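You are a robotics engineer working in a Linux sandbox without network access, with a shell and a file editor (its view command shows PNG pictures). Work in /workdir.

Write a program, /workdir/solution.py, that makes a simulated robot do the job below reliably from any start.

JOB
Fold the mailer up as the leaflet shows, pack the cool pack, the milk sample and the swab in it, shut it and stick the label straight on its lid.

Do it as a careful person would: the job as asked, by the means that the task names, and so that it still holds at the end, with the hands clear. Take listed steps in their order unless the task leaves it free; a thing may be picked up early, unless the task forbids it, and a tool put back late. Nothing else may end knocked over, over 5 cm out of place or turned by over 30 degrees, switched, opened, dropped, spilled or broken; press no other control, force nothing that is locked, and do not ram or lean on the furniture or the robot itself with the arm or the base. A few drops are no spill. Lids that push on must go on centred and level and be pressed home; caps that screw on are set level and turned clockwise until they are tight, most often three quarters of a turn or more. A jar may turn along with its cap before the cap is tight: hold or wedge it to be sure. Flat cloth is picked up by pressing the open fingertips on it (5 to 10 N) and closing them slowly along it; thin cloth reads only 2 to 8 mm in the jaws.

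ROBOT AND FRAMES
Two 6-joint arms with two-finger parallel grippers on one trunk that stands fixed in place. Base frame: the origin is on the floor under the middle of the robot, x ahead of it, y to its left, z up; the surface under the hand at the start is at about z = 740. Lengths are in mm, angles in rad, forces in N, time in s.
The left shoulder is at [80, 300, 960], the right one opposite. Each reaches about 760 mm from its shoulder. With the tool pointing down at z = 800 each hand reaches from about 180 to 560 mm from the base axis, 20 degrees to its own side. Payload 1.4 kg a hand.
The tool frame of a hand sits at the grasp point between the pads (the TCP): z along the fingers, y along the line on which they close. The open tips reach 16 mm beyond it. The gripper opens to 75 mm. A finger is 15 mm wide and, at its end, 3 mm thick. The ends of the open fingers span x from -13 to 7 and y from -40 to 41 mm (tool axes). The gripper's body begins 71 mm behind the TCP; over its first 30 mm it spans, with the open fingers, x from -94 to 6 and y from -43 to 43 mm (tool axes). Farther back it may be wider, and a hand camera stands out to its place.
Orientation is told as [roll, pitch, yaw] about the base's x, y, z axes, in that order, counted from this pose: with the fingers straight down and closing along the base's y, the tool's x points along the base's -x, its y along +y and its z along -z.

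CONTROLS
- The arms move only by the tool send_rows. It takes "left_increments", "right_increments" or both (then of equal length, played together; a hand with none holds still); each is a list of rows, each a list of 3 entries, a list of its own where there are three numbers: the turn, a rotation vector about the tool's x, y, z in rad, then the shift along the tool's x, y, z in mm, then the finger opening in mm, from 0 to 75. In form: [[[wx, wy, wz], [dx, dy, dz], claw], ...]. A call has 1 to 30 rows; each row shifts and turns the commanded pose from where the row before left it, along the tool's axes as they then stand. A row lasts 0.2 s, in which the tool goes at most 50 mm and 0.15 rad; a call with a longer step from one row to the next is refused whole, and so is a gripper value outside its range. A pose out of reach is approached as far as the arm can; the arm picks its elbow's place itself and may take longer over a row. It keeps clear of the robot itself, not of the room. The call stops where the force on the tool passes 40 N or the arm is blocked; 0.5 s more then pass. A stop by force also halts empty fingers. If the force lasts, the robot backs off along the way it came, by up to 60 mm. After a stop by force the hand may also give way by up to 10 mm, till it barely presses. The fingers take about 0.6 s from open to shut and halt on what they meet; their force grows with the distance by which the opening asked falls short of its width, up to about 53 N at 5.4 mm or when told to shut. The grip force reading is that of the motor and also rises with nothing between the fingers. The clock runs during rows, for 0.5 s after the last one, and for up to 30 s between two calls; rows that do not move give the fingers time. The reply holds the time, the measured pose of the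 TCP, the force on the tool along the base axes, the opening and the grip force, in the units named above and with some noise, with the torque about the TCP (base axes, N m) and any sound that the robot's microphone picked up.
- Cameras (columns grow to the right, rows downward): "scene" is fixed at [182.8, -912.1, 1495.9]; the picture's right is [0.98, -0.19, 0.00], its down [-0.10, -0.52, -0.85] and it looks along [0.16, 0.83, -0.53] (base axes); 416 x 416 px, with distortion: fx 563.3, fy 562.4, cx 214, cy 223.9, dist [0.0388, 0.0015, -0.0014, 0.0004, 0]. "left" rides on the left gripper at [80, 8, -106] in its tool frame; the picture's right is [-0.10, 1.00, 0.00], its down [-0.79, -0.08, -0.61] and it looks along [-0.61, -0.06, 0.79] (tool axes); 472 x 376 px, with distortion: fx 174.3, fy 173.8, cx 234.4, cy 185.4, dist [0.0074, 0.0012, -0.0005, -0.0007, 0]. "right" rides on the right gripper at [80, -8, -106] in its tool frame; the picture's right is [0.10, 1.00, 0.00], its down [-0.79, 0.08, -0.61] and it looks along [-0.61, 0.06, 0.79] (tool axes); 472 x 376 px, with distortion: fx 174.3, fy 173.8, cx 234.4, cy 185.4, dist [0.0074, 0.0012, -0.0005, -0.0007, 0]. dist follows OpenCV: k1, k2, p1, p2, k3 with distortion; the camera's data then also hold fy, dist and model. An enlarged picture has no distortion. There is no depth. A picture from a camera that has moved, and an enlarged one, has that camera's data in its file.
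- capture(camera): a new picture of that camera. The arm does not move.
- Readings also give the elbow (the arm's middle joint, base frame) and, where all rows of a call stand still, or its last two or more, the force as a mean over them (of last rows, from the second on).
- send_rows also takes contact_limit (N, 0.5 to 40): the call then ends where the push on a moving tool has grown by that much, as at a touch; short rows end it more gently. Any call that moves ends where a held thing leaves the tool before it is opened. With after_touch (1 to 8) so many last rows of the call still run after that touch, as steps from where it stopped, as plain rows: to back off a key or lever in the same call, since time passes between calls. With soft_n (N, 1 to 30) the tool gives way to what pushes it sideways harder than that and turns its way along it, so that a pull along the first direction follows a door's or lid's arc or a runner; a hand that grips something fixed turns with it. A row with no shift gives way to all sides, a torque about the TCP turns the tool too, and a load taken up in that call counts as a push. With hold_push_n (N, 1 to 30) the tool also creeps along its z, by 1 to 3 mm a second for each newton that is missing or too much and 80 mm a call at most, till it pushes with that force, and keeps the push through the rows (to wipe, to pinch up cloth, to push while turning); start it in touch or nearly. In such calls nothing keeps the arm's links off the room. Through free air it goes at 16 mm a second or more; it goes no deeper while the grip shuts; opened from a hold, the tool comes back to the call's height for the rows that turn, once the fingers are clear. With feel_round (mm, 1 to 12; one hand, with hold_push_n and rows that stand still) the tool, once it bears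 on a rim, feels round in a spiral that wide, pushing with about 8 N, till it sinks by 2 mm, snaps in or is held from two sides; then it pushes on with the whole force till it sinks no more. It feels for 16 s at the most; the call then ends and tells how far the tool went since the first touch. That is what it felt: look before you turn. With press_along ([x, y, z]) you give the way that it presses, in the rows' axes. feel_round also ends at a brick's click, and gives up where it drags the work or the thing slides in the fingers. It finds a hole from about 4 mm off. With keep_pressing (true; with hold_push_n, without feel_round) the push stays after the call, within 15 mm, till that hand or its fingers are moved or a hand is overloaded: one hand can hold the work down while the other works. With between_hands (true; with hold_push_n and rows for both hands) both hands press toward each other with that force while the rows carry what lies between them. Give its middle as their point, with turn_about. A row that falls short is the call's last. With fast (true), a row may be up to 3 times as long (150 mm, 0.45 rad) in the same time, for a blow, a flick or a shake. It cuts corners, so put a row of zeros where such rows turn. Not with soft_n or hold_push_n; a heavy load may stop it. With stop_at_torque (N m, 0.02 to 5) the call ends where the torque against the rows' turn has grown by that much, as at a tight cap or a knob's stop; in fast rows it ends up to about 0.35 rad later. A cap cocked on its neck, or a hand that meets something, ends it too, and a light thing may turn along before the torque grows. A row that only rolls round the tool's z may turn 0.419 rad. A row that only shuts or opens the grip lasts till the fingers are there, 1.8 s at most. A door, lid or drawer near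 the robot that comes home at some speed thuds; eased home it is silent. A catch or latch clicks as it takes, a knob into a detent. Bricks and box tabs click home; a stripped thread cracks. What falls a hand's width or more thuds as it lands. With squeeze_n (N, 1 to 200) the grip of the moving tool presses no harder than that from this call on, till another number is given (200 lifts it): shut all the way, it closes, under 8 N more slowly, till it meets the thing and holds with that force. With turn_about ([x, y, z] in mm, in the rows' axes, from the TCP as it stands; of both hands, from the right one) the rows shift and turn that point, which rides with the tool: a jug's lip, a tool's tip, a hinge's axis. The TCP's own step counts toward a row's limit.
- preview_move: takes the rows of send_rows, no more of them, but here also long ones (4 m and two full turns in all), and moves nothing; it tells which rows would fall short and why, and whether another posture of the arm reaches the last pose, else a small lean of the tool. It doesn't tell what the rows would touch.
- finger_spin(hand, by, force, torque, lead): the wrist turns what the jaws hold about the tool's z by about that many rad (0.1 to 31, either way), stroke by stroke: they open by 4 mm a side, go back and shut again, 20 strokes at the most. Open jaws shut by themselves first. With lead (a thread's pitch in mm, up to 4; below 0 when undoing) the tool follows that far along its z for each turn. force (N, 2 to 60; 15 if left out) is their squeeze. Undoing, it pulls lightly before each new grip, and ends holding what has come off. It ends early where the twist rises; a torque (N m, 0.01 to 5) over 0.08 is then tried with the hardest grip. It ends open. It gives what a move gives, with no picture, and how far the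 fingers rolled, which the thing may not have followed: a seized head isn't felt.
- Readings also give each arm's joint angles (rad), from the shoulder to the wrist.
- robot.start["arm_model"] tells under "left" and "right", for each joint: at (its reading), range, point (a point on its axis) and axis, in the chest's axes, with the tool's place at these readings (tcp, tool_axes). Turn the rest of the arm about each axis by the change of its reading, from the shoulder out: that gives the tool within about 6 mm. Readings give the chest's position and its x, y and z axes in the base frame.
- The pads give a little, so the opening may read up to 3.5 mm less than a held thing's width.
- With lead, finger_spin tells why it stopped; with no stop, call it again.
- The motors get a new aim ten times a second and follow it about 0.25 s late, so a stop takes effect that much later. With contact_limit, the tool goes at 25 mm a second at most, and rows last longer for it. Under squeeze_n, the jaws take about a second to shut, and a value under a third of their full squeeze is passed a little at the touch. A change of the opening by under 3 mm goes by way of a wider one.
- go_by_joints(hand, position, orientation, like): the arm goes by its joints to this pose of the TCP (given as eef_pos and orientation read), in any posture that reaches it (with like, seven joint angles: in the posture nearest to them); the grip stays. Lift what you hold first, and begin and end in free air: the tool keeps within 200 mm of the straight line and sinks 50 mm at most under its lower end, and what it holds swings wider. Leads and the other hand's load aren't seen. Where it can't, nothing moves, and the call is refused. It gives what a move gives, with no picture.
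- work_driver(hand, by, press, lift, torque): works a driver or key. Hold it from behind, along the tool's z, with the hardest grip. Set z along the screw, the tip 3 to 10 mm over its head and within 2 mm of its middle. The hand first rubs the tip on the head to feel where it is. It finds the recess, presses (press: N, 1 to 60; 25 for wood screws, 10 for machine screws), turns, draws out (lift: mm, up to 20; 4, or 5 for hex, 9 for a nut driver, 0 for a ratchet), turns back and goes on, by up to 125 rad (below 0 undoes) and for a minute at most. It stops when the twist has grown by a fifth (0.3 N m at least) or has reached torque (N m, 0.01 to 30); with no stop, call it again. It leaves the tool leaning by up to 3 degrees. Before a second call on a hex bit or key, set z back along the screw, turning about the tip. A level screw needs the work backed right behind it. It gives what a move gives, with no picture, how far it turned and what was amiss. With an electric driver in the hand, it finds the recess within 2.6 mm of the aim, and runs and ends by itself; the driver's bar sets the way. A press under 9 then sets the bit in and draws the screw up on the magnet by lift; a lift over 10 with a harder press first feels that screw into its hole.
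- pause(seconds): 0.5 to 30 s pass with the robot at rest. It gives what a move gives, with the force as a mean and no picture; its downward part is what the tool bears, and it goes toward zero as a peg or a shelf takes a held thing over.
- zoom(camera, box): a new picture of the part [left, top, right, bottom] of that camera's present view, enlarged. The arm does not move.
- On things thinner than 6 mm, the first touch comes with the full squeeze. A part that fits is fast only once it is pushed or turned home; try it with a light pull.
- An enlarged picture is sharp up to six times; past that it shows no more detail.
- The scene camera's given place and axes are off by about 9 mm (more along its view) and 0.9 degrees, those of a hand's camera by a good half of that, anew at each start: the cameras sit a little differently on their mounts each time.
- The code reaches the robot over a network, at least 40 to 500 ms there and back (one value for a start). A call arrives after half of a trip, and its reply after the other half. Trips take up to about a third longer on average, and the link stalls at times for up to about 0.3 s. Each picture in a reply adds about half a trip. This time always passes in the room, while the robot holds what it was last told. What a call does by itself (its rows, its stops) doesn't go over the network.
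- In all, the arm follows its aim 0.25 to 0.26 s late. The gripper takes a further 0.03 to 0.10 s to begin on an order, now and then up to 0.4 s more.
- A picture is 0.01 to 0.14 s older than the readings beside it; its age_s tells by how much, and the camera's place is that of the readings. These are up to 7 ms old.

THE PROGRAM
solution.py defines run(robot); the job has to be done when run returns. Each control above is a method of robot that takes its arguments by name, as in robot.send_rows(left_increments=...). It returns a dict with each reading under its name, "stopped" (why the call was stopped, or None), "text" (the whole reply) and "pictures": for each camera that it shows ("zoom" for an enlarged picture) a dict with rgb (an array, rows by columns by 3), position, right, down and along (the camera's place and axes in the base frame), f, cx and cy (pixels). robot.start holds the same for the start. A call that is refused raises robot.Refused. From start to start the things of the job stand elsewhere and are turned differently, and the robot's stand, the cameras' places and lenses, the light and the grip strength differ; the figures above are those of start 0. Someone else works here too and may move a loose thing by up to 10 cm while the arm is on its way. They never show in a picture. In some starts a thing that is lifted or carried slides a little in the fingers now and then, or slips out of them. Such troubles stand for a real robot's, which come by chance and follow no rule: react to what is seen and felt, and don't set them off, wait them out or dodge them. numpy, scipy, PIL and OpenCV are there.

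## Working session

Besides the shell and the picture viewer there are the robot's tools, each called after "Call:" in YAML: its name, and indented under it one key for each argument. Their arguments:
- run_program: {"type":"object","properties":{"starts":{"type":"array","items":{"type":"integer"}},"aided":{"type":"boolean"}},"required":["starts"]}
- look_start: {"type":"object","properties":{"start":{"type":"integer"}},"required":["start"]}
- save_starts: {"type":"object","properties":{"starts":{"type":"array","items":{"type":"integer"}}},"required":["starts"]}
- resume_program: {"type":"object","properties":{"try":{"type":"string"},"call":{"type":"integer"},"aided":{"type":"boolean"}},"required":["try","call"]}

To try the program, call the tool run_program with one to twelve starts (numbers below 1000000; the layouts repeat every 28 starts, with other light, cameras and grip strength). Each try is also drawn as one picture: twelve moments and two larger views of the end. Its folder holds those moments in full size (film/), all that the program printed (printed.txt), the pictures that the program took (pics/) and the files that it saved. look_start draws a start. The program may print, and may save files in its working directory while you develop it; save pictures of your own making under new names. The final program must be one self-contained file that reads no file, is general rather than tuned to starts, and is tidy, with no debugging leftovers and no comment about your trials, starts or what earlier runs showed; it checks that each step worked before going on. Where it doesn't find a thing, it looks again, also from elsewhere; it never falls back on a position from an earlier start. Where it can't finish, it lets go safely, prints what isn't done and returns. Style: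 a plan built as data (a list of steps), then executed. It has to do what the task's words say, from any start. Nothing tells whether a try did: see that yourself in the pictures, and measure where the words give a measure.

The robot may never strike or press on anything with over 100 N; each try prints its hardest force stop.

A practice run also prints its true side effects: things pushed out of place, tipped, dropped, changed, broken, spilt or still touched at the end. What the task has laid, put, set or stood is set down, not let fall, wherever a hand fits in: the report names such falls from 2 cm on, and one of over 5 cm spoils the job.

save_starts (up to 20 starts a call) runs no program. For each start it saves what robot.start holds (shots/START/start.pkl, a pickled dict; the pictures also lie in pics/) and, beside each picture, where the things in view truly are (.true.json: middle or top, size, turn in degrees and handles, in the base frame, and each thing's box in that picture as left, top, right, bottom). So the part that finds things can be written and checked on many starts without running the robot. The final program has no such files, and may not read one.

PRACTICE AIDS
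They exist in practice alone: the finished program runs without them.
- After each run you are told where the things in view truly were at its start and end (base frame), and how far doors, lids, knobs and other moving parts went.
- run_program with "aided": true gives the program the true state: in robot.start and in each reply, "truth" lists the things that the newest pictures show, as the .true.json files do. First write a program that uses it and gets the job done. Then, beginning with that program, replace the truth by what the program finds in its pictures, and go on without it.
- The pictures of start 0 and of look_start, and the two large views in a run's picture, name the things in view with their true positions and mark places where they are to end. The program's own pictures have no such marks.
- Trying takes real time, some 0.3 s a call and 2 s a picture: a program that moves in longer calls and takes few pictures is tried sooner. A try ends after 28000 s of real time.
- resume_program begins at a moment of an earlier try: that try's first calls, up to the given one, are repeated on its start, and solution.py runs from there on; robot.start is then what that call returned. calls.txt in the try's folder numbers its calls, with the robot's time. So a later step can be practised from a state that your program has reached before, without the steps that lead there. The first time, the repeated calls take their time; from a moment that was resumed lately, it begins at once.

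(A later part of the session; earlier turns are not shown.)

View /workdir/runs/109_start271/film.png

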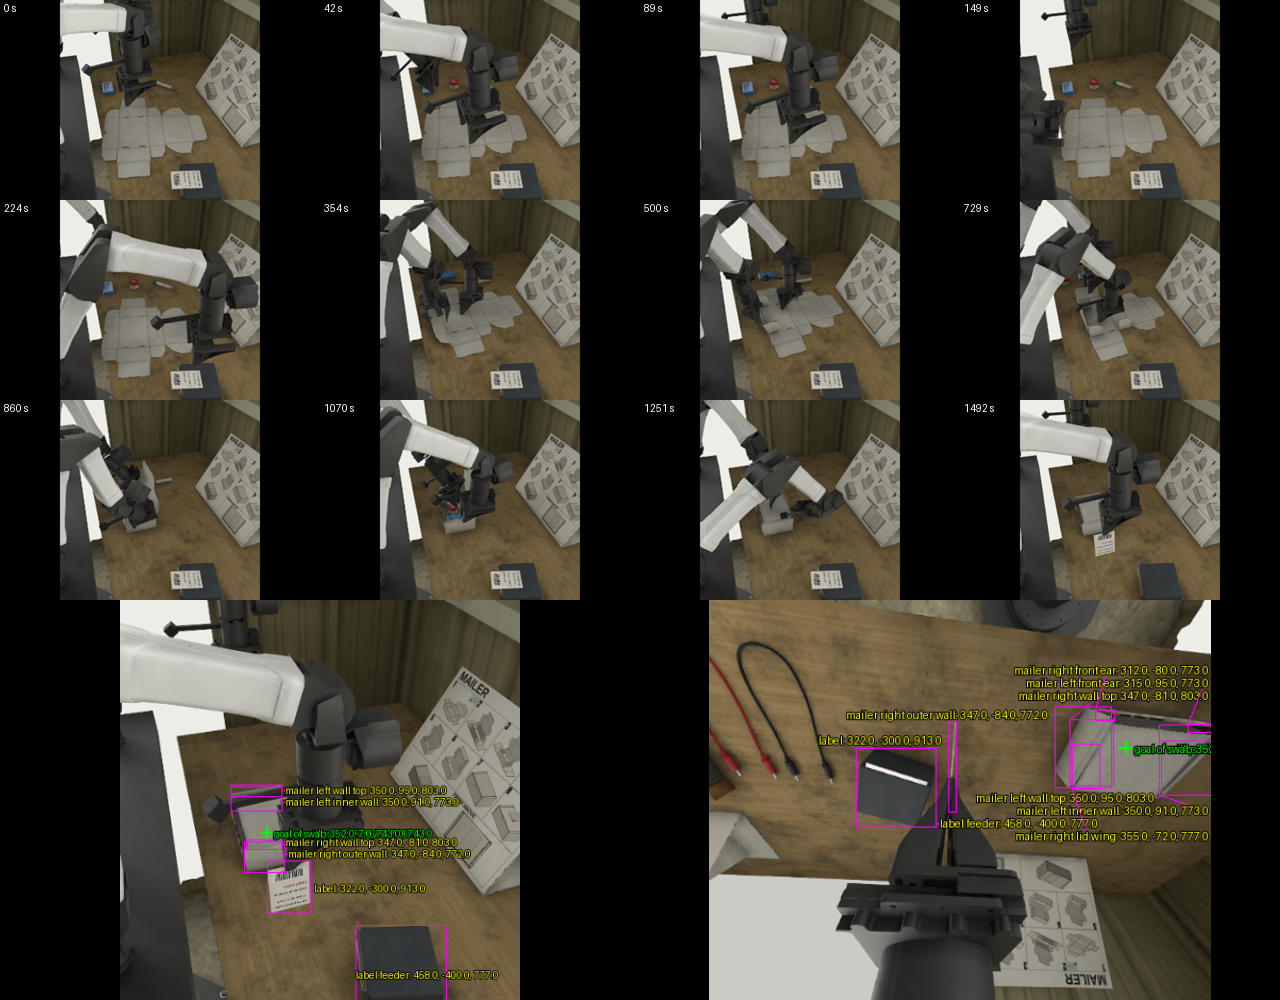

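View /workdir/runs/109_start254/film.png

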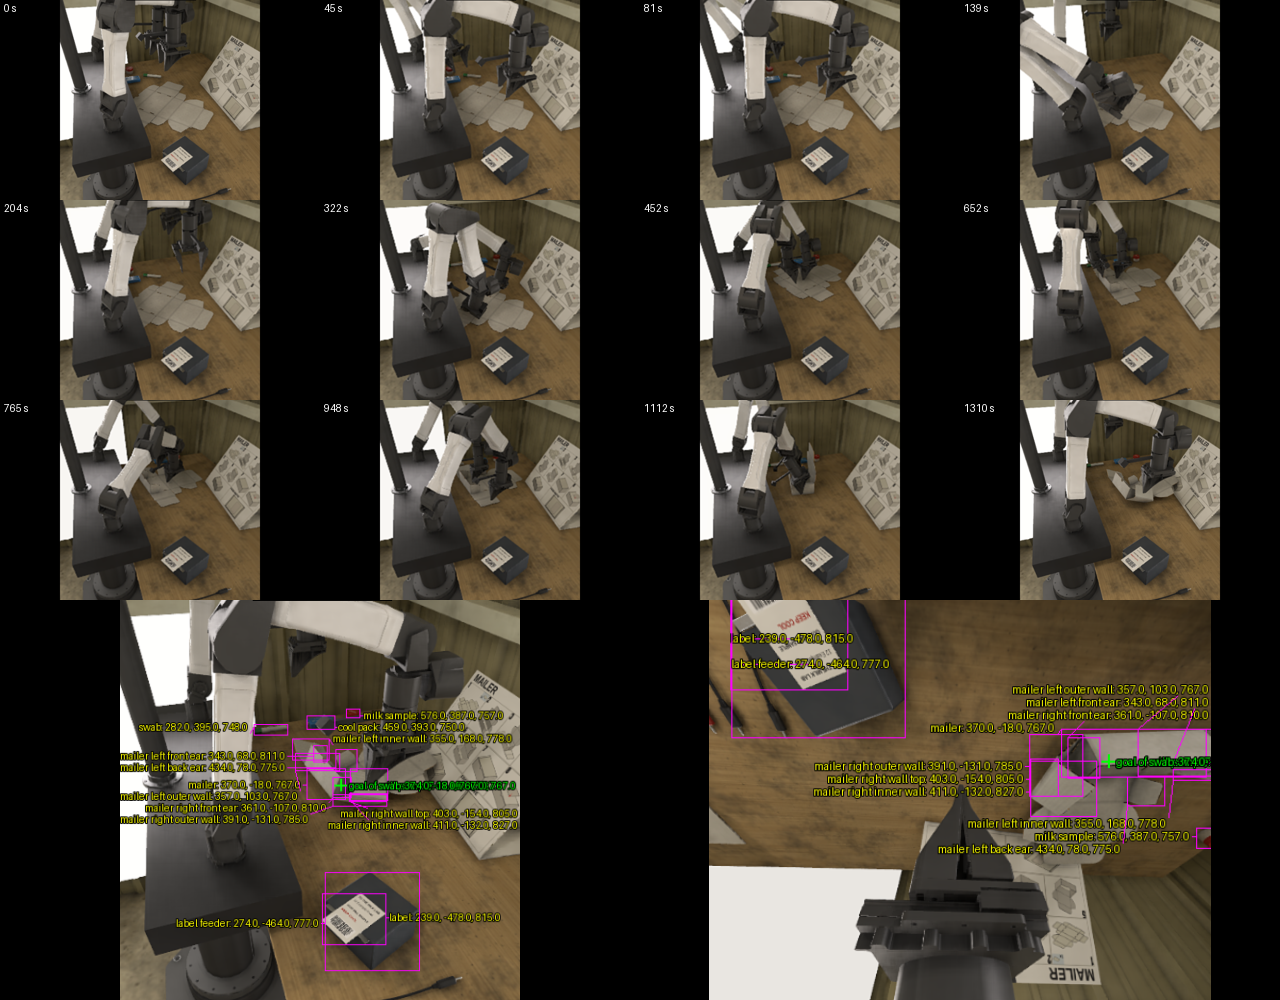

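```bash
cd /workdir; cat runs/109_start254/printed.txt; sed -n 630,702p runs/109_start271/calls.txt | tr '\n' ';'; ls runs/109_start271/pics | tail -50 | tr '\n' ' '; cat src/g_hands.py
```

```text
Rolling the right side: a move ended early (stopped in row 6 (right hand): the force on the tool passed its limit at 47 N (the readings are from after the stop); the commanded pose is now the measured one).
Rolling the right side: a move ended early (stopped in row 5 (right hand): the force on the tool passed its limit at 54 N (the readings are from after the stop); the commanded pose is now the measured one).
Trying to raise the back wall and roll the right side over its ears: the right outer stands at only 49 degrees.
Trying to raise the back wall and roll the right side over its ears: the mailer isn't as it should be.
Trying to raise the back wall and roll the right side over its ears: the mailer isn't as it should be.
Trying to raise the back wall and roll the right side over its ears: the mailer isn't as it should be.
Not done: raise the back wall and roll the right side over its ears; roll the left side over its ears; pack the cool pack; pack the milk sample; pack the swab; fold the lid's left wing; fold the lid's right wing; fold the tuck flap; shut the lid; stick the label on the lid; make sure that the label lies straight.
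630 1303.1 s preview_move;631 1307.6 s send_rows;632 1308.0 s capture;633 1308.6 s preview_move;634 1311.1 s send_rows;635 1311.5 s capture;636 1312.2 s preview_move;637 1316.3 s send_rows;638 1316.6 s capture;639 1318.2 s preview_move;640 1320.9 s send_rows;641 1321.2 s zoom;642 1321.9 s preview_move;643 1324.8 s send_rows;644 1325.2 s capture;645 1325.9 s preview_move;646 1328.4 s send_rows;647 1328.8 s capture;648 1329.5 s preview_move;649 1334.0 s send_rows;650 1334.4 s capture;651 1336.7 s preview_move;652 1339.8 s send_rows;653 1340.1 s zoom;654 1340.9 s preview_move;655 1344.2 s send_rows;656 1344.6 s capture;657 1345.3 s preview_move;658 1348.0 s send_rows;659 1348.3 s capture;660 1349.0 s preview_move;661 1353.1 s send_rows;662 1353.5 s capture;663 1354.9 s preview_move;664 1357.2 s send_rows;665 1357.6 s zoom;666 1358.3 s preview_move;667 1359.4 s send_rows;668 1359.8 s preview_move;669 1362.3 s send_rows;670 1362.7 s zoom;671 1363.3 s zoom;672 1364.6 s preview_move;673 1367.0 s send_rows;674 1367.4 s zoom;675 1368.2 s preview_move;676 1372.7 s send_rows;677 1373.1 s capture;678 1373.8 s preview_move;679 1376.2 s send_rows;680 1376.6 s capture;681 1377.3 s preview_move;682 1381.5 s send_rows;683 1381.9 s capture;684 1383.3 s preview_move;685 1386.0 s send_rows;686 1386.4 s zoom;687 1387.2 s preview_move;688 1390.0 s send_rows;689 1390.4 s capture;690 1391.1 s preview_move;691 1393.7 s send_rows;692 1394.0 s capture;693 1394.7 s preview_move;694 1399.2 s send_rows;695 1399.6 s capture;696 1401.2 s preview_move;697 1404.4 s send_rows;698 1404.7 s zoom;699 1405.5 s preview_move;700 1408.8 s send_rows;701 1409.2 s capture;702 1409.9 s preview_move;742_right.json 742_right.png 745_zoom.json 745_zoom.png 749_right.json 749_right.png 752_right.json 752_right.png 755_right.json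 755_right.png 758_zoom.json 758_zoom.png 761_right.json 761_right.png 764_right.json 764_right.png 767_right.json 767_right.png 770_zoom.json 770_zoom.png 775_zoom.json 775_zoom.png 776_zoom.json 776_zoom.png 779_zoom.json 779_zoom.png 782_right.json 782_right.png 785_right.json 785_right.png 788_right.json 788_right.png 791_zoom.json 791_zoom.png 794_right.json 794_right.png 797_right.json 797_right.png 801_right.json 801_right.png 804_zoom.json 804_zoom.png 807_right.json 807_right.png 810_right.json 810_right.png 813_right.json 813_right.png 816_zoom.json 816_zoom.png # ---------------------------------------------------------------- handling

def together(*entries):
    """Poses that the hands take at one time: (side, fingertips' place, stance, opening), in the mailer's frame."""
    return [[(side, pose(p, R), grip) for side, p, R, grip in entries]]


def astride(tilt):
    """The left hand's stance across the lid's front edge."""
    return about(V, tilt) @ about(U, -25) @ stance(-90)


def poses(*entries):
    """Poses that the hands take one after the other."""
    return [together(entry)[0] for entry in entries]


WORK_PLACES = sorted(lattice((280, -30, -15), (460, 135, 45), 5)[::2, ::3].reshape(-1, 3).tolist(),
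                     key=lambda p: abs(p[0] - 375) / 6 + abs(p[1] - 10) / 10 + abs(p[2]))
SLIDE_LOSS, SLIDE_PLAY = 0.11, 3   # the mailer lags behind the fingers by this share of its way and these mm
LID_LINE = -8   # where the lid is pushed
SPARE_PLACES = lattice((260, 200), (560, 400), 20).reshape(-1, 2)


class Hands(Bench):
    """Ways of pressing, lifting, folding, sliding and carrying; places are in the mailer's frame."""

    def where(self, arm):
        return inverse(self.box.place) @ self.rig.tip(arm)

    def aimed(self, arm):
        return inverse(self.box.place) @ arm.aim

    def lag(self, arm):
        """Where the fingertips are, counted from where they should be."""
        return (self.where(arm) - self.aimed(arm))[:3, 3]

    def go(self, arm, path, step=30):
        self.rig.move({arm: path}, self.box.place, step)

    def both(self, first, second, pairs, step):
        self.rig.move(dict(zip((first, second), zip(*pairs))), self.box.place, step)

    def reach(self, arm, p, R, grip=0):
        self.travel(arm, self.box.place @ pose(p, R), grip)
        arm.engaged = True

    def press(self, arm, p, R, force):
        """Sets the shut fingertips on p and presses down."""
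        self.reach(arm, p + 14 * UP, R)
        self.go(arm, [At(p), At(p - 2 * UP, push=-force * UP)], 6)

    def lift_off(self, arm, height=25):
        p = self.aimed(arm)[:3, 3]
        self.go(arm, [At(p + 2 * UP, push=NONE), At(p + height * UP)], 15)
        arm.engaged = False

    def pinch(self, arm, p, R, depth=35, grip=26):
        """Grips a panel from its edge."""
        self.reach(arm, p - depth * R[:, 2], R, grip)
        self.go(arm, [At(p), At(grip=0), At(), At(), At()], 10)
        if self.rig.width(arm) < 0.8:
            raise Trouble(f"the {arm.name} hand missed the card")

    def release(self, arm, grip=24, depth=40):
        """Opens the fingers and draws them back along themselves."""
        M = self.aimed(arm)
        self.go(arm, [At(grip=grip, push=NONE), At(), At(), At(M[:3, 3] - depth * M[:3, 2] + 10 * UP)], 12)
        arm.engaged = False

    def let_go(self):
        """Frees both hands from whatever they are at; the one that holds the card comes last."""
        for arm in sorted(self.arm.values(), key=lambda arm: (arm.grip == 0, self.rig.width(arm) > 0.8)):
            if arm.engaged:
                arm.load, width = NO_POINTS, self.rig.width(arm)
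                with suppress(Trouble):
                    if arm.grip:
                        self.go(arm, [At(grip=min(width + 16, 75), push=NONE), At(), At()])
                        self.lift_off(arm, 70)
                    else:
                        self.release(arm, min(width + 16, 75) if width > 0.8 else 0, 50)
                arm.engaged = False

    # ------------------------------------------------------------ folding

    def settle(self, arm, p, along):
        """Makes up for what the soft arm has fallen short of p along a direction."""
        for _ in range(2):
            short = (p - self.where(arm)[:3, 3]) @ along
            if short < 1:
                break
            self.go(arm, [At(self.aimed(arm)[:3, 3] + along * min(short, 8)), At()], 6)

    def prise(self, arm, out, hinge, reach, stance_at):
        """Lifts an edge off the table: a finger thrusts flat against it and rises with it.

        A lift that slips still leaves the edge a little higher, for a deeper bite at the next.
        """
        holder = self.arm[-arm.side]
        weight = holder.push @ self.box.place[:3, :3]

        def at(angle, down=0):
            force = np.interp(angle, [27, 50], [10, 4.5])
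            p = centre + reach * (out * cos(angle) + UP * sin(angle)) - 0.45 * force * out
            push = -out * force - UP * max(force * (sin(angle) - 0.2), down)
            return At(p, push=push), At(push=weight + 0.6 * force * out)

        for grip, lean in ((0, 0), (60, 4), (0, -2), (60, 6), (0, 1)):
            R = stance_at(lean)
            centre = hinge - R[:, 1] * np.sign(R[:, 1] @ out) * (grip / 2 or -1)
            edge = centre + reach * out
            if not arm.engaged:
                self.reach(arm, edge + 7 * out + 20 * UP, R, grip)
            self.go(arm, [At(edge + 7 * out + 20 * UP, R, grip), At(), At(edge + 7 * out + UP),
                          At(edge + 5 * out, push=-6 * UP), At(edge, push=-2 * out - 4.5 * UP)], 5)
            self.both(arm, holder, [at(0, down) for down in (4.5, 3, 2, 2)], 8)
            self.both(arm, holder, [at(angle) for angle in (0, 0.7, 1.5, *spaced(3, 30, 2.5), 30)], 8)
            if held := self.lag(arm) @ out > -15:
                self.both(arm, holder, [at(angle) for angle in (*spaced(33, 52, 3), 52, 52, 52)], 8)
                held = self.lag(arm) @ out > -8
            p = self.aimed(arm)[:3, 3]
            self.both(arm, holder, [(At(p + 8 * out, push=NONE), At(push=weight)),
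                                    (At(vec(*(edge + 9 * out)[:2], p[2])), At())], 8)
            if held:
                break
        self.lift_off(holder)
        self.lift_off(arm, 15)

    def touching(self, arm, box, flap, spot, R, bite=0, grip=0):
        """Where the fingertips just bear on the outside of a flap; if they are open, one of them does.

        A flap that still slopes outward is pushed by its edge, which clings to the
        finger: the tips then keep bite below it.
        """
        panel, F = PANELS[flap], box.frame(flap)
        side = np.sign(R[:, 1] @ panel.out)
        points = (arm.FINGERS[side, True] if grip else arm.fingers(0, fine=True)) @ R.T
        aside = -side * R[:, 1] * grip / 2
        if bite and F[:3, :3] @ panel.out @ panel.out > 0:
            shift = (points[abs(points[:, 2] - bite) < 1.2] @ -panel.out).max()
            return apply(F, vec(*spot, 0) + panel.out * bite) - UP * bite + panel.out * shift + aside
        p = apply(F, (*spot, 0))
        points = apply(inverse(F), p + points)
        return p - F[:3, 2] * points[within(panel.outline, points), 2].max() + aside

    def bearing(self, arm, flap, angle, spot, R, grip, rest, bite):
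        """The waypoint that holds a flap at this angle against its crease."""
        panel, box = PANELS[flap], self.box.bent({flap: angle})
        F = box.frame(flap)[:3, :3]
        sprung = 0 if rest is None else np.clip(angle - rest + 4, 0, 10 + 0.36 * angle)
        force = CREASE_STIFFNESS * panel.crease * sprung / ((vec(*spot, 0) - panel.hinge) @ panel.out)
        push = force * F @ (UP - panel.out * (np.interp(angle, [30, 70, 90], [2, 1, 0]) if bite else 0))
        return At(self.touching(arm, box, flap, spot, R, bite, grip) + push * (0.4, 0.4, 0.1), R, grip, push)

    def crease(self, arm, flap, spot, stance_at, peak, bite=0, dwell=6, run_up=9, grip_at=lambda angle: 0):
        """Pushes a flap round to peak, holds it there and lets it spring back."""
        rest = self.box.angles[flap]
        start, sprung = max(rest, 18) if bite else rest, max(0.6 * peak, min(rest, peak))

        def at(angle, loaded=True):
            return self.bearing(arm, flap, angle, spot, stance_at(angle), grip_at(angle),
                                rest if loaded else None, bite)

        first = at(start, False)
        back = PANELS[flap].out if bite and rest < 90 else -self.box.frame(flap)[:3, 2]
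        self.reach(arm, first.p + run_up * back + UP * max(14 - first.p[2], 0), first.R, first.grip)
        self.expect(flap, sprung, -30, sprung + 22)
        self.go(arm, [At(first.p + 9 * back), first] + [at(a) for a in spaced(start, peak, 8)[1:]] + [At()], 8)
        self.settle(arm, at(peak).p, unit(at(peak).push))
        self.rig.wait(dwell)
        self.go(arm, [at(a, False) for a in spaced(peak, max(peak * 0.55 - 12, rest - 5), 12)], 12)

    # ------------------------------------------------------------ sliding the mailer

    def fixture_gap(self):
        """A measure of how far the mailer, as it is folded now, would be from the leaflet and the feeder."""
        footprint, things = self.box.footprint(40), self.fixtures()
        things = cKDTree(things[things[:, 2] < TABLE + 15, :2])
        return lambda place: min(things.query(apply(place, footprint)[:, :2], distance_upper_bound=30)[0].min(), 30)

    def work_place(self, needs):
        """Where the mailer should lie for the hands to take these poses: where it is, if that will do."""
        gap, lying, things = self.fixture_gap(), self.box.footprint(8), cKDTree(self.fixtures())

        def margins(place):
            yield (apply(place, lying)[:, 0].min() - self.edge) / 4
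            yield gap(place) - 10
            for moment in needs:
                links = None
                for s, tip, grip in moment:
                    arm, tip = self.arm[s], place @ tip
                    yield arm.slack(arm.joints(tip @ inverse(TCP_TO_TIP)), grip).min()
                    yield arm.gap(tip, grip, things) - 12
                    if links is not None:
                        yield (arm.link_gap(tip, links) - LINK_GAP) / 2
                    links = arm.links(tip)

        best, most = self.box.place, min(margins(self.box.place)) + 3
        for place in (on_table(*numbers) for numbers in WORK_PLACES if most < 3):
            if all(margin > most + 0.5 for margin in margins(place)):
                best, most = place, min(margins(place))
        return best

    def slide_route(self, goal):
        """Places from here to goal, 20 degrees apart at most, that swerve round the fixtures."""
        gap, start = self.fixture_gap(), self.box.place
        swerves = sorted(lattice((-150, -150, 0), (150, 150, 0), 10).reshape(-1, 3), key=norm)
        short, routes = wrap(heading(goal) - heading(start)), []
        for turn in (short, short - 360 * np.sign(short)) if abs(short) > 120 else (short,):
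            route, cost = [], abs(turn)
            for t in np.linspace(0, 1, 2 + int(max(abs(turn) / 20, norm((goal - start)[:3, 3]) / 80)))[1:-1]:
                place = on_table(*(start + (goal - start) * t)[:2, 3], heading(start) + turn * t)
                swerve = next((swerve for swerve in swerves if gap(pose(swerve) @ place) > 16), swerves[-1])
                route, cost = route + [pose(swerve) @ place], cost + norm(swerve)
            routes.append((cost, route + [goal]))
        return min(routes, key=lambda found: found[0])[1]

    def slide_spot(self, s):
        """Where a hand presses on the mailer to slide it."""
        outer, lid = self.box.angles["outer", s], self.box.angles["lid"]
        if outer < 78:
            return vec(0, 106 * s if outer < 30 else 0, CARD) - 25 * U * (self.box.angles["back"] > 45)
        return vec(-40, 86 * s, 63) if lid < 80 else vec(0, 66 * s, 64)

    def slide_grip(self, arm, places):
        """A hand's pose on the mailer that it can keep through these places."""
        angles, yaw = self.box.angles, wrap(heading(blend(places[0], places[-1], 0.5)))
        turn, outward = about(UP, -yaw * (abs(yaw) > 35)), 14
        leans = np.interp(places[0][0, 3], [240, 320, 400, 540], [20, 0, 0, -20]) + vec(0, -6, 6, -12, 12, -18, -24)
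        if angles["back"] > 45 and angles["lid"] < 80:
            leans, outward = np.minimum(leans, 0) - 8, 36 if angles["wing", 1] > 20 else 14
        spot = turn @ self.slide_spot(arm.side)
        return max((pose(spot, turn @ stance(0, lean, outward * arm.side)) for lean in leans),
                   key=lambda grip: min(8, *(arm.slack(arm.posture(place @ grip), 0).min() for place in places)))

    def slide(self, route):
        """Slides the mailer through these places under two fingertips."""
        places = [self.box.place] + route
        grips = {arm: self.slide_grip(arm, places) for arm in self.arm.values()}
        for arm, grip in grips.items():
            self.press(arm, grip[:3, 3] + UP, grip[:3, :3], 5)
        paths = {arm: [] for arm in grips}
        way = max(norm((places[-1] - places[-2]) @ grip[:, 3]) for grip in grips.values())
        places[-1] = blend(places[-2], places[-1], 1 + SLIDE_LOSS + SLIDE_PLAY / way)
        for here, there in zip(places, places[1:]):
            for arm, grip in grips.items():
                A, B = (here @ grip)[:3], (there @ grip)[:3]
                paths[arm] += [At(A[:, 3] - UP, push=3 * unit(B[:, 3] - A[:, 3]) - 5 * UP), At(B[:, 3] - UP, B[:, :3])]
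        self.rig.move({arm: path + [At(push=-4 * UP)] for arm, path in paths.items()}, step=8)
        self.box.place = route[-1]
        for arm in grips:
            self.lift_off(arm)
        self.look(far=32)

    def make_ready(self, needs):
        """Brings the mailer to where the hands can take these poses, with nothing in their way."""
        for slides in range(10):
            goal = self.work_place(needs)
            way, turn = norm((goal - self.box.place)[:3, 3]), abs(wrap(heading(goal) - heading(self.box.place)))
            route = self.slide_route(goal) if way + 2 * turn > 2 + 3 * slides else []
            self.clear_away([self.box.place] + route)
            if not route:
                return
            self.slide(route[:2] if turn > 45 else route)
        raise Trouble("the mailer won't slide to where it can be worked on")

    # ------------------------------------------------------------ carrying

    def clear_away(self, places):
        """Sets aside, where there is room, the items that the mailer would come near at any of these places."""
        footprint = self.box.footprint(70)
        swept = np.vstack([apply(place, footprint) for place in places])

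        def gap(name, place):
            return cKDTree(swept[:, :2]).query(apply(place, ITEMS[name].points())[:, :2])[0].min()

        for name, place in list(self.items.items()):
            if gap(name, place) < 35:
                spares = self.spare_places(name, swept)
                if better := [spare for spare in spares if gap(name, spare) > gap(name, place) + 15]:
                    with suppress(NoGrip):
                        self.carry(name, better)

    def spare_places(self, name, swept):
        """Free places for an item, well off the points swept; the best come first."""
        others = [apply(place, ITEMS[other].points()) for other, place in self.items.items() if other != name]
        swept, others = cKDTree(swept[:, :2]), cKDTree(np.vstack(others + [self.fixtures()])[:, :2])

        def cost(place):
            points = apply(place, ITEMS[name].points()[::4])[:, :2]
            gaps = swept.query(points)[0].min(), others.query(points)[0].min(), points[:, 0].min() - self.edge
            return (vec(65, 45, 25) - gaps).clip(0) @ (20, 100, 50) + place[1, 3] + abs(place[0, 3] - 400) / 2

        return sorted((on_table(x, y, 0) for x, y in SPARE_PLACES), key=cost)[:40]

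    def grasp_for(self, name, goals):
        """The roomiest grip that takes an item from where it lies and sets it down at the first goal it can.

        There is none if the item is out of reach.
        """
        item, arm, things = ITEMS[name], self.left, self.obstacles(name)
        tall = cKDTree(things[things[:, 2] > TABLE + 70])
        around = cKDTree(things[things[:, 2] > TABLE + 1])
        grasps, takes = item.grasps(), {}

        def tightness(tip, grip, rise, low, touching):
            path = [pose(UP * height) @ tip for height in (0, rise / 2, rise)]
            if not all(arm.reaches(M, 4, grip) for M in path[::2]):
                return np.inf
            gaps = vec(*(min(arm.gap(M, grip, near) for M in path) for near in (low, tall)))
            return ((10, 26) - gaps).clip(0).sum() + 8 * max(touching - gaps[0], 0)

        for least, goal in product((30, 80), goals):
            best, inside = None, cKDTree(things[things[:, 2] > goal[2, 3] + 1])
            for number, (grasp, cost) in enumerate(grasps):
                if cost < least and number not in takes:
                    takes[number] = cost + tightness(self.items[name] @ grasp, item.width + 20, 60, around, 7)
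                for turn in item.turns if takes.get(number, np.inf) < least else ():
                    put = goal @ pose(R=about(UP, turn))
                    total = takes[number] + tightness(put @ grasp, item.width + 8, 76, inside, 4)
                    if total < least:
                        best, least = (grasp, put), total - 0.5
            if best:
                return best
        if min(takes.values()) < np.inf:
            raise NoGrip(f"there is no way to grip the {name}")

    def draw_near(self, name):
        """Drags an item that lies out of reach for a grip toward the arm, under the fingertips."""
        item, arm, place, things = ITEMS[name], self.left, self.items[name], self.obstacles(name)
        things, points = cKDTree(things[:, :2]), apply(place, item.points())
        bearing = np.degrees(np.arctan2(place[1, 3] - 300, place[0, 3] - 60))

        def room(way):
            return min(things.query((points + way * share)[:, :2])[0].min() for share in (0.3, 0.6, 1))

        way = max((about(UP, bearing + turn) @ (-70 * U) for turn in (0, -20, 20, -40, 40, -60, 60)),
                  key=lambda way: min(room(way), 15))
        top = place[:3, 3] + item.height * UP
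        self.go_to_any(arm, [pose(top + 20 * UP, about(UP, bearing) @ stance(0, lean)) for lean in (-20, -30, -40)], 0)
        arm.engaged = True
        self.rig.move({arm: [At(top), At(top - UP, push=-4 * UP), At(top + way - UP), At(push=NONE)]}, step=6)
        self.lift_off(arm)
        self.items[name] = pose(way) @ place

    def approach(self, name, goals):
        """Brings the open hand over an item, and makes sure from there that it still lies so."""
        item, arm = ITEMS[name], self.left
        for _ in range(4):
            self.items[name] = self.inspect(arm, name, self.items[name])
            if not (found := self.grasp_for(name, goals)):
                self.draw_near(name)
                continue
            grasp, put = found
            self.travel(arm, pose(60 * UP) @ self.items[name] @ grasp, item.width + 20)
            view = self.view(arm, apply(self.items[name], block(150, 110, 30, 60)))
            place, score = fit_marks([view], item.marks, self.items[name], (3, 2, 1))
            if score > 0.2 and norm((place - self.items[name])[:3, 3]) < 17:
                return grasp, put
        raise Trouble(f"the {name} isn't where it was seen")

    def holds(self, name):
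        return abs(self.rig.width(self.left) - ITEMS[name].width) < 7

    def bring_over(self, name, grasp, goal):
        """Carries an item to above its goal, or else back to where it lay.  Tells which."""
        for put in (goal, self.items[name]):
            rise = TABLE + (78 if put[2, 3] > TABLE + 1 else 20) - put[2, 3]
            with suppress(Trouble):
                self.travel(self.left, pose(rise * UP) @ put @ grasp, 0, but=name)
                break
        return put

    def carry(self, name, goals):
        """Picks an item up and sets it down at one of the goals; if it slips out, it is picked up anew."""
        item, arm, rig = ITEMS[name], self.left, self.rig
        for _ in range(4):
            grasp, put = self.approach(name, goals)
            take = self.items[name] @ grasp
            arm.engaged = True
            rig.move({arm: [At(take[:3, 3], take[:3, :3]), At(), At(grip=item.width), At(grip=0), At(), At(), At()]},
                     step=8, squeeze_n=25)
            grasp = grasp @ pose(U * (inverse(take) @ rig.tip(arm))[0, 3])
            rig.move({arm: [At(take[:3, 3] + 25 * UP)]}, step=12)
            if self.holds(name):
                arm.load = apply(inverse(grasp), item.points())
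                put = self.bring_over(name, grasp, put)
            if delivered := self.holds(name):
                place = put @ grasp
                rig.move({arm: [At(place[:3, 3] + 8 * UP), At()]}, step=10)
                short = (place - rig.tip(arm))[:3, 3] * (0.7, 0.7, 0)
                rig.move({arm: [At(place[:3, 3] + short, push=-3 * UP), At()]}, step=3)
                self.items[name] = put
            arm.load, here = NO_POINTS, arm.aim[:3, 3]
            rig.move({arm: [At(grip=item.width + 8, push=NONE), At(), At()]}, squeeze_n=200)
            rig.move({arm: [At(here + 20 * UP), At(vec(*here[:2], max(here[2] + 20, TABLE + 85)))]}, step=12)
            arm.engaged = False
            if delivered:
                return
        raise Trouble(f"the {name} keeps slipping")
```

```bash
cd /workdir; sed -n 590,632p runs/109_start271/calls.txt | tr '\n' ';'; echo; echo; tail -48 runs/109_start270/calls.txt | tr '\n' ';'; echo; cat src/b_arm.py
```

```text
590 1211.7 s preview_move;591 1217.6 s send_rows;592 1219.0 s preview_move;593 1222.6 s send_rows;594 1222.9 s zoom;595 1223.5 s zoom;596 1225.5 s preview_move;597 1229.4 s send_rows;598 1231.0 s send_rows;599 1232.7 s preview_move;600 1238.5 s send_rows;601 1245.2 s send_rows;602 1251.4 s send_rows;603 1257.3 s pause;604 1258.8 s send_rows;605 1262.0 s send_rows;606 1262.5 s preview_move;607 1266.6 s send_rows;608 1267.1 s preview_move;609 1270.4 s send_rows;610 1270.8 s zoom;611 1271.3 s zoom;612 1272.8 s preview_move;613 1275.3 s send_rows;614 1275.6 s zoom;615 1276.5 s preview_move;616 1281.0 s send_rows;617 1285.0 s send_rows;618 1287.5 s send_rows;619 1288.6 s go_by_joints;620 1289.0 s preview_move;621 1290.0 s send_rows;622 1291.1 s go_by_joints;623 1291.7 s preview_move;624 1297.5 s send_rows;625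 1297.8 s zoom;626 1298.4 s zoom;627 1299.5 s preview_move;628 1302.0 s send_rows;629 1302.4 s zoom;630 1303.1 s preview_move;631 1307.6 s send_rows;632 1308.0 s capture;

703 1456.8 s send_rows;704 1458.7 s send_rows;705 1459.3 s preview_move;706 1465.2 s send_rows;707 1467.2 s send_rows;708 1470.2 s send_rows;709 1471.9 s send_rows;710 1473.6 s send_rows;711 1474.2 s preview_move;712 1476.2 s send_rows;713 1476.7 s preview_move;714 1478.5 s send_rows;715 1479.0 s zoom;716 1479.6 s zoom;717 1480.8 s preview_move;718 1486.2 s send_rows;719 1490.7 s send_rows;720 1495.5 s send_rows;721 1496.3 s preview_move;722 1500.1 s send_rows;723 1506.2 s send_rows;724 1506.7 s preview_move;725 1510.9 s send_rows;726 1513.0 s send_rows;727 1518.5 s send_rows;728 1520.5 s send_rows;729 1523.2 s preview_move;730 1528.0 s send_rows;731 1528.6 s preview_move;732 1530.5 s send_rows;733 1532.7 s send_rows;734 1534.6 s send_rows;735 1535.1 s preview_move;736 1539.7 s send_rows;737 1540.1 s preview_move;738 1542.0 s send_rows;739 1542.5 s zoom;740 1543.1 s zoom;741 1543.9 s preview_move;742 1545.0 s send_rows;743 1545.5 s preview_move;744 1546.6 s send_rows;745 1547.0 s zoom;746 1547.6 s zoom;747 1548.3 s preview_move;748 1550.1 s send_rows;749 1550.7 s preview_move;750 1552.6 s send_rows;
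# ---------------------------------------------------------------- the arms

FOREARM, FOREARM_BEND = np.hypot(245, 60), np.arctan2(60, 245)
JOINT_LOW = vec(-2.583, -1.536, 0.58, -1.536, 0.035, -2.059)
JOINT_HIGH = vec(3.019, 2.059, 3.054, 1.536, 3.107, 2.059)
JOINT_STIFFNESS = vec(300, 300, 300, 13, 13, 11)
MOST_GIVE = 45   # an arm that trails its command by much more counts as blocked
JOINT_PLAY = vec(3, 4, 5, 6, 5, 6)
LINK_RADII = np.r_[[34] * 9, 52, [38] * 3, [36] * 3, [39] * 3]
TCP_TO_TIP = pose((0, 0, 16))
CAMERA_PLACE = vec(91, -8, -135)
NO_POINTS = np.zeros((0, 3))


def off_beam(points):
    """Distance from the cross beam that carries the arms; below zero inside it."""
    beyond = abs(points - (0, 0, 827)) - (165, 440, 40)
    return np.linalg.norm(beyond.clip(0), axis=1) + beyond.max(1).clip(None, 0)


def finger_points(side, step):
    """One shut finger, seen from the fingertips."""
    sections = [(0, -5, 2.5), (-16, -19, 5), (-24, -25, 6.5), (-46, -43, 16), (-68, -94, 25),
                (-76, -94, 25)]
    return sleeve([(z, x, min(6, 5 - z / 16), 0, y * side) for z, x, y in sections], step)


class Arm:
    """Kinematics of one arm, what it was last told, and where that truly puts its fingertips."""

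    FINGERS = {(side, fine): finger_points(side, 2 if fine else 11)
               for side in (1, -1) for fine in (True, False)}

    def __init__(self, name):
        self.name, self.side = name, 1 if name == "left" else -1
        self.faults = FAULTS_USUAL.copy()
        self.sent = self.aim = self.mount = None
        self.push, self.grip = NONE, 75.0
        self.engaged = self.astray = False
        x, y, z = CAMERA_PLACE * (1, self.side, 1)
        self.body = np.vstack([
            sleeve([(-76, -94, 6, -43, 43), (-98, -94, 6, -43, 43)], 15),
            sleeve([(-98, -72, -16, -28, 28), (-205, -72, -16, -28, 28)], 15),
            block(36, 32, 36, 18) + (x, y, z - 18), spaced((-16, y, z), (x, y, z), 9)])
        self.load = NO_POINTS

    def chain(self, q):
        """Tool pose, joint points and joint axes at these joint angles."""
        s = self.side
        R1 = rot(UP * -s * q[0])
        R2, R3, R4 = (R1 @ rot(V * a) for a in np.cumsum(q[1:4]))
        R6 = R4 @ rot(U * -s * (q[4] - np.pi / 2)) @ rot(UP * -s * q[5])
        points = np.cumsum([(60, 300 * s, 960), 20 * R1[:, 0], 264 * R2[:, 2],
                            R3 @ (-60, 0, 245), 74 * R4[:, 2], NONE], 0)
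        axes = np.array([-s * UP, R1[:, 1], R1[:, 1], R1[:, 1], -s * R4[:, 0], -s * R6[:, 2]])
        return pose(points[5] + R6 @ (44, 0, 166.3), R6), points, axes

    def joints(self, M):
        """Joint angles for a tool pose; out of reach, the elbow comes out overstretched."""
        s, x, z = self.side, M[:3, 0], M[:3, 2]
        wrist = M[:3, 3] - 166.3 * z - 44 * x - (60, 300 * s, 960)
        out = unit(wrist * (1, 1, 0))
        pitch = np.arctan2(z @ out, z[2]) % (2 * np.pi)
        r, h = wrist @ out - 20 - 74 * np.sin(pitch), wrist[2] - 74 * np.cos(pitch)
        stretch = (r * r + h * h - 264 ** 2 - FOREARM ** 2) / (528 * FOREARM)
        elbow = np.arccos(min(max(stretch, -1), 0.99)) - 7 * min(max(stretch - 0.99, 0), 0.2)
        shoulder = np.arctan2(r, h) - np.arctan2(FOREARM * np.sin(elbow), 264 + FOREARM * np.cos(elbow))
        x0 = np.cos(pitch) * out - np.sin(pitch) * UP
        return vec(-s * np.arctan2(out[1], out[0]), shoulder, elbow + FOREARM_BEND,
                   pitch - shoulder - elbow - FOREARM_BEND,
                   np.pi / 2 + s * np.arcsin(z[1] * out[0] - z[0] * out[1]),
                   -s * np.arctan2(x @ cross(z, x0), x @ x0))

    def slack(self, q, grip):
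        """How far a posture is from each joint's limits, in degrees, and from the beam, in mm."""
        M, points, _ = self.chain(q)
        hand = off_beam(apply(M @ TCP_TO_TIP, self.hand(grip))).min()
        return np.r_[np.degrees(q - JOINT_LOW), np.degrees(JOINT_HIGH - q), hand, off_beam(points[4:5]) - 32]

    def reaches(self, tip, margin, grip=0):
        return self.slack(self.posture(tip), grip).min() > margin

    def weight(self, q):
        """Torque of the arm's own weight on each joint."""
        M, points, axes = self.chain(q)
        places = np.vstack([(points[1:4] + points[2:5]) / 2, points[4] + np.outer((20, 90), M[:3, 2])])
        moments = (places - points[:, None]) * vec(1.2, 0.9, 0.45, 0.4, 0.6)[:, None] * 9.81e-3
        moments = (moments * (np.arange(1, 6) >= np.arange(6)[:, None])[..., None]).sum(1)
        return moments[:, 0] * axes[:, 1] - moments[:, 1] * axes[:, 0]

    def true_tool(self, q, faults=None, weight=None):
        """Where the tool truly is when the joints read q."""
        faults = self.faults if faults is None else faults
        weight = self.weight(q) if weight is None else weight
        stand = pose((300, 0, 800)) @ twist(faults[18:24]) @ pose((-300, 0, -800))
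        return stand @ self.chain(q + faults[:6] + faults[12:18] * weight)[0]

    def levers(self, q):
        """Joint torque for each newton at the fingertips."""
        M, points, axes = self.chain(q)
        return cross(axes, (apply(M, (0, 0, 16)) - points) / 1000)

    def tip_at(self, q):
        return self.true_tool(q) @ TCP_TO_TIP

    def camera(self, q, faults=None, weight=None):
        """Where the hand's camera truly is when the joints read q."""
        faults = self.faults if faults is None else faults
        return self.true_tool(q, faults, weight) @ self.mount @ twist(faults[6:12])

    def sighting(self, target, R, distance):
        """The fingertips' pose from which the camera has target in the part of its view that is free."""
        eye = (inverse(TCP_TO_TIP) @ self.mount)[:3, 3]
        return pose(target - R @ (eye + distance * vec(-sin(14), 0, cos(14))), R)

    def posture(self, tip):
        """The joint readings at which the fingertips truly are at tip."""
        q = self.joints(tip @ inverse(TCP_TO_TIP))
        for _ in range(3):
            q = self.joints(tip @ inverse(self.tip_at(q)) @ self.chain(q)[0])
        return q

    def command(self, tip, grip, push):
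        """The pose to ask for, so that the soft arm holds its tips at tip while pushing.

        Near the arm's limits the hand leans about its tips by as little as it has to.
        """
        def loaded(lean):
            q = self.posture(tip @ pose(R=about(lean, 1)))
            give = self.levers(q) @ push / JOINT_STIFFNESS
            return q + give * MOST_GIVE / max(1000 * norm(give @ self.levers(q)), MOST_GIVE)

        def strain(lean):
            return np.r_[lean, 10 * (self.slack(loaded(lean), grip) - 4).clip(None, 0)]

        q = loaded(NONE)
        if self.slack(q, grip).min() < 4:
            lean = least_squares(strain, NONE, ftol=1e-3, max_nfev=12).x
            q = loaded(lean)
            if norm(lean) > 16 or self.slack(q, grip).min() < 1:
                raise NoRoute(f"the {self.name} hand can't reach {tip[:3, 3].round()}")
        return self.chain(q)[0]

    def felt(self, read):
        """The push at the fingertips, told by how far the joints have given way."""
        q = self.joints(read)
        give = self.levers(q) / (JOINT_STIFFNESS * JOINT_PLAY)[:, None]
        return np.linalg.lstsq(give, (self.joints(self.sent) - q) / JOINT_PLAY, rcond=None)[0]

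    def fingers(self, grip, fine=False):
        return np.vstack([self.FINGERS[side, fine] + V * side * grip / 2 for side in (1, -1)])

    def hand(self, grip):
        return np.vstack([self.fingers(grip), self.body, self.load])

    def links(self, tip):
        """Points along the middle of the forearm, the wrist and the wrist's motor."""
        _, points, axes = self.chain(self.joints(tip @ inverse(TCP_TO_TIP)))
        return np.vstack([np.linspace(points[2], points[3], 9), np.linspace(points[3], points[4], 4),
                          points[4] + np.outer((22, 44, 66), axes[4] * self.side),
                          points[4] + np.outer((25, 50, 75), tip[:3, 2])])

    def gap(self, tip, grip, tree):
        """Distance from the hand and forearm to the nearest point of the tree."""
        to_hand = tree.query(apply(tip, self.hand(grip)), distance_upper_bound=40)[0]
        to_links = tree.query(self.links(tip), distance_upper_bound=80)[0] - 38
        return min(to_hand.min(), to_links.min(), 40)

    def link_gap(self, tip, others):
        """Distance between this arm's links and the other arm's."""
        between = np.linalg.norm(self.links(tip)[:, None] - others, axis=2)
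        return (between - LINK_RADII - LINK_RADII[:, None]).min()

    def outline(self, tip, grip):
        """Points on the hand and forearm, as an obstacle for the other arm."""
        round_links = self.links(tip)[:, None] + 36 * np.vstack([np.eye(3), -np.eye(3)])
        return np.vstack([apply(tip, self.hand(grip)), round_links.reshape(-1, 3)])


# What an arm's readings are off by: joint offsets, camera mount, sag under weight, stand.
FAULTS_USUAL = np.r_[np.zeros(12), 0, 0.001, 0, 0.011, 0, 0, np.zeros(6)]
FAULTS_SPREAD = np.r_[[0.05] * 6, [0.007] * 3, 4, 4, 8,
                      0.001, 0.002, 0.003, 0.008, 0.005, 0.001, [0.005] * 3, [8] * 3]
```

```bash
cd /workdir; grep -n "pause" runs/109_start254/calls.txt | tr '\n' ';'; echo; sed -n 400,520p runs/109_start254/calls.txt | tr '\n' ';'; cat dev/roll.py | tail -70
```

```text
283:283 512.3 s pause;314:314 577.7 s pause;330:330 615.7 s pause;348:348 648.7 s pause;399:399 776.7 s pause;434:434 851.4 s pause;533:533 1091.3 s pause;558:558 1168.3 s pause;576:576 1210.2 s pause;
400 779.3 s send_rows;401 781.1 s send_rows;402 783.5 s send_rows;403 783.9 s preview_move;404 785.8 s send_rows;405 786.4 s preview_move;406 789.5 s send_rows;407 789.9 s zoom;408 790.6 s zoom;409 791.6 s preview_move;410 794.8 s send_rows;411 797.4 s send_rows;412 798.2 s preview_move;413 801.6 s send_rows;414 804.3 s send_rows;415 806.5 s send_rows;416 810.8 s send_rows;417 814.3 s send_rows;418 816.6 s send_rows;419 818.9 s send_rows;420 820.2 s send_rows;421 820.7 s preview_move;422 823.5 s send_rows;423 824.1 s preview_move;424 827.0 s send_rows;425 827.5 s zoom;426 828.1 s zoom;427 829.2 s preview_move;428 832.4 s send_rows;429 835.1 s send_rows;430 835.6 s preview_move;431 838.0 s send_rows;432 843.0 s send_rows;433 844.4 s send_rows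;434 851.4 s pause;435 853.9 s send_rows;436 855.7 s send_rows;437 858.0 s send_rows;438 858.5 s preview_move;439 861.2 s send_rows;440 861.7 s preview_move;441 863.9 s send_rows;442 864.3 s zoom;443 864.9 s zoom;444 865.9 s preview_move;445 868.6 s send_rows;446 871.4 s send_rows;447 871.9 s preview_move;448 874.5 s send_rows;449 877.2 s send_rows;450 879.4 s send_rows;451 883.6 s send_rows;452 885.7 s send_rows;453 889.6 s send_rows;454 891.8 s send_rows;455 895.9 s send_rows;456 899.1 s send_rows;457 901.2 s send_rows;458 905.6 s send_rows;459 907.7 s send_rows;460 912.0 s send_rows;461 915.2 s send_rows;462 917.4 s send_rows;463 920.1 s send_rows;464 921.4 s send_rows;465 921.9 s preview_move;466 923.6 s send_rows;467 924.3 s preview_move;468 927.0 s send_rows;469 927.4 s zoom;470 928.1 s zoom;471 929.0 s preview_move;472 931.7 s send_rows;473 934.5 s send_rows;474 935.0 s preview_move;475 937.0 s send_rows;476 939.8 s send_rows;477 942.0 s send_rows;478 946.2 s send_rows;479 948.5 s send_rows;480 952.5 s send_rows;481 954.8 s send_rows;482 959.0 s send_rows;483 962.3 s send_rows;484 964.5 s send_rows;485 967.0 s send_rows;486 968.4 s send_rows;487 969.0 s preview_move;488 971.7 s send_rows;489 972.3 s preview_move;490 973.9 s send_rows;491 974.2 s zoom;492 974.8 s zoom;493 976.4 s preview_move;494 978.7 s send_rows;495 980.7 s send_rows;496 981.4 s preview_move;497 983.5 s send_rows;498 985.4 s send_rows;499 989.0 s send_rows;500 990.8 s send_rows;501 992.5 s send_rows;502 993.2 s preview_move;503 995.8 s send_rows;504 996.5 s preview_move;505 998.8 s send_rows;506 999.2 s zoom;507 999.9 s zoom;508 1001.2 s preview_move;509 1005.1 s send_rows;510 1007.9 s send_rows;511 1011.8 s send_rows;512 1012.2 s preview_move;513 1014.6 s send_rows;514 1017.8 s send_rows;515 1040.1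 s send_rows;516 1042.4 s send_rows;517 1045.9 s send_rows;518 1047.8 s send_rows;519 1048.6 s preview_move;520 1051.7 s send_rows;import sys; sys.path.insert(0,'/workdir/dev')
from h import *
_state=DevRig.state; _absorb=DevRig.absorb
def absorb(s,r):
    _absorb(s,r); s.fresh=any(t['name']=='mailer back wall' for t in r.get('truth') or [])
DevRig.absorb=absorb
DevRig.state=lambda s:('B%.1f '%s.ang['back'] if getattr(s,'fresh',0) else '')+_state(s)
@guarded
def run(robot):
    j=resume(robot,[('102_start180',442),('102_start169',517)]); j.rig.chop=0; j.rig.only=['stand_strip']
    sol.TRIES=1; sol.ROUNDS=1
    play_plan(j,13,15)
```

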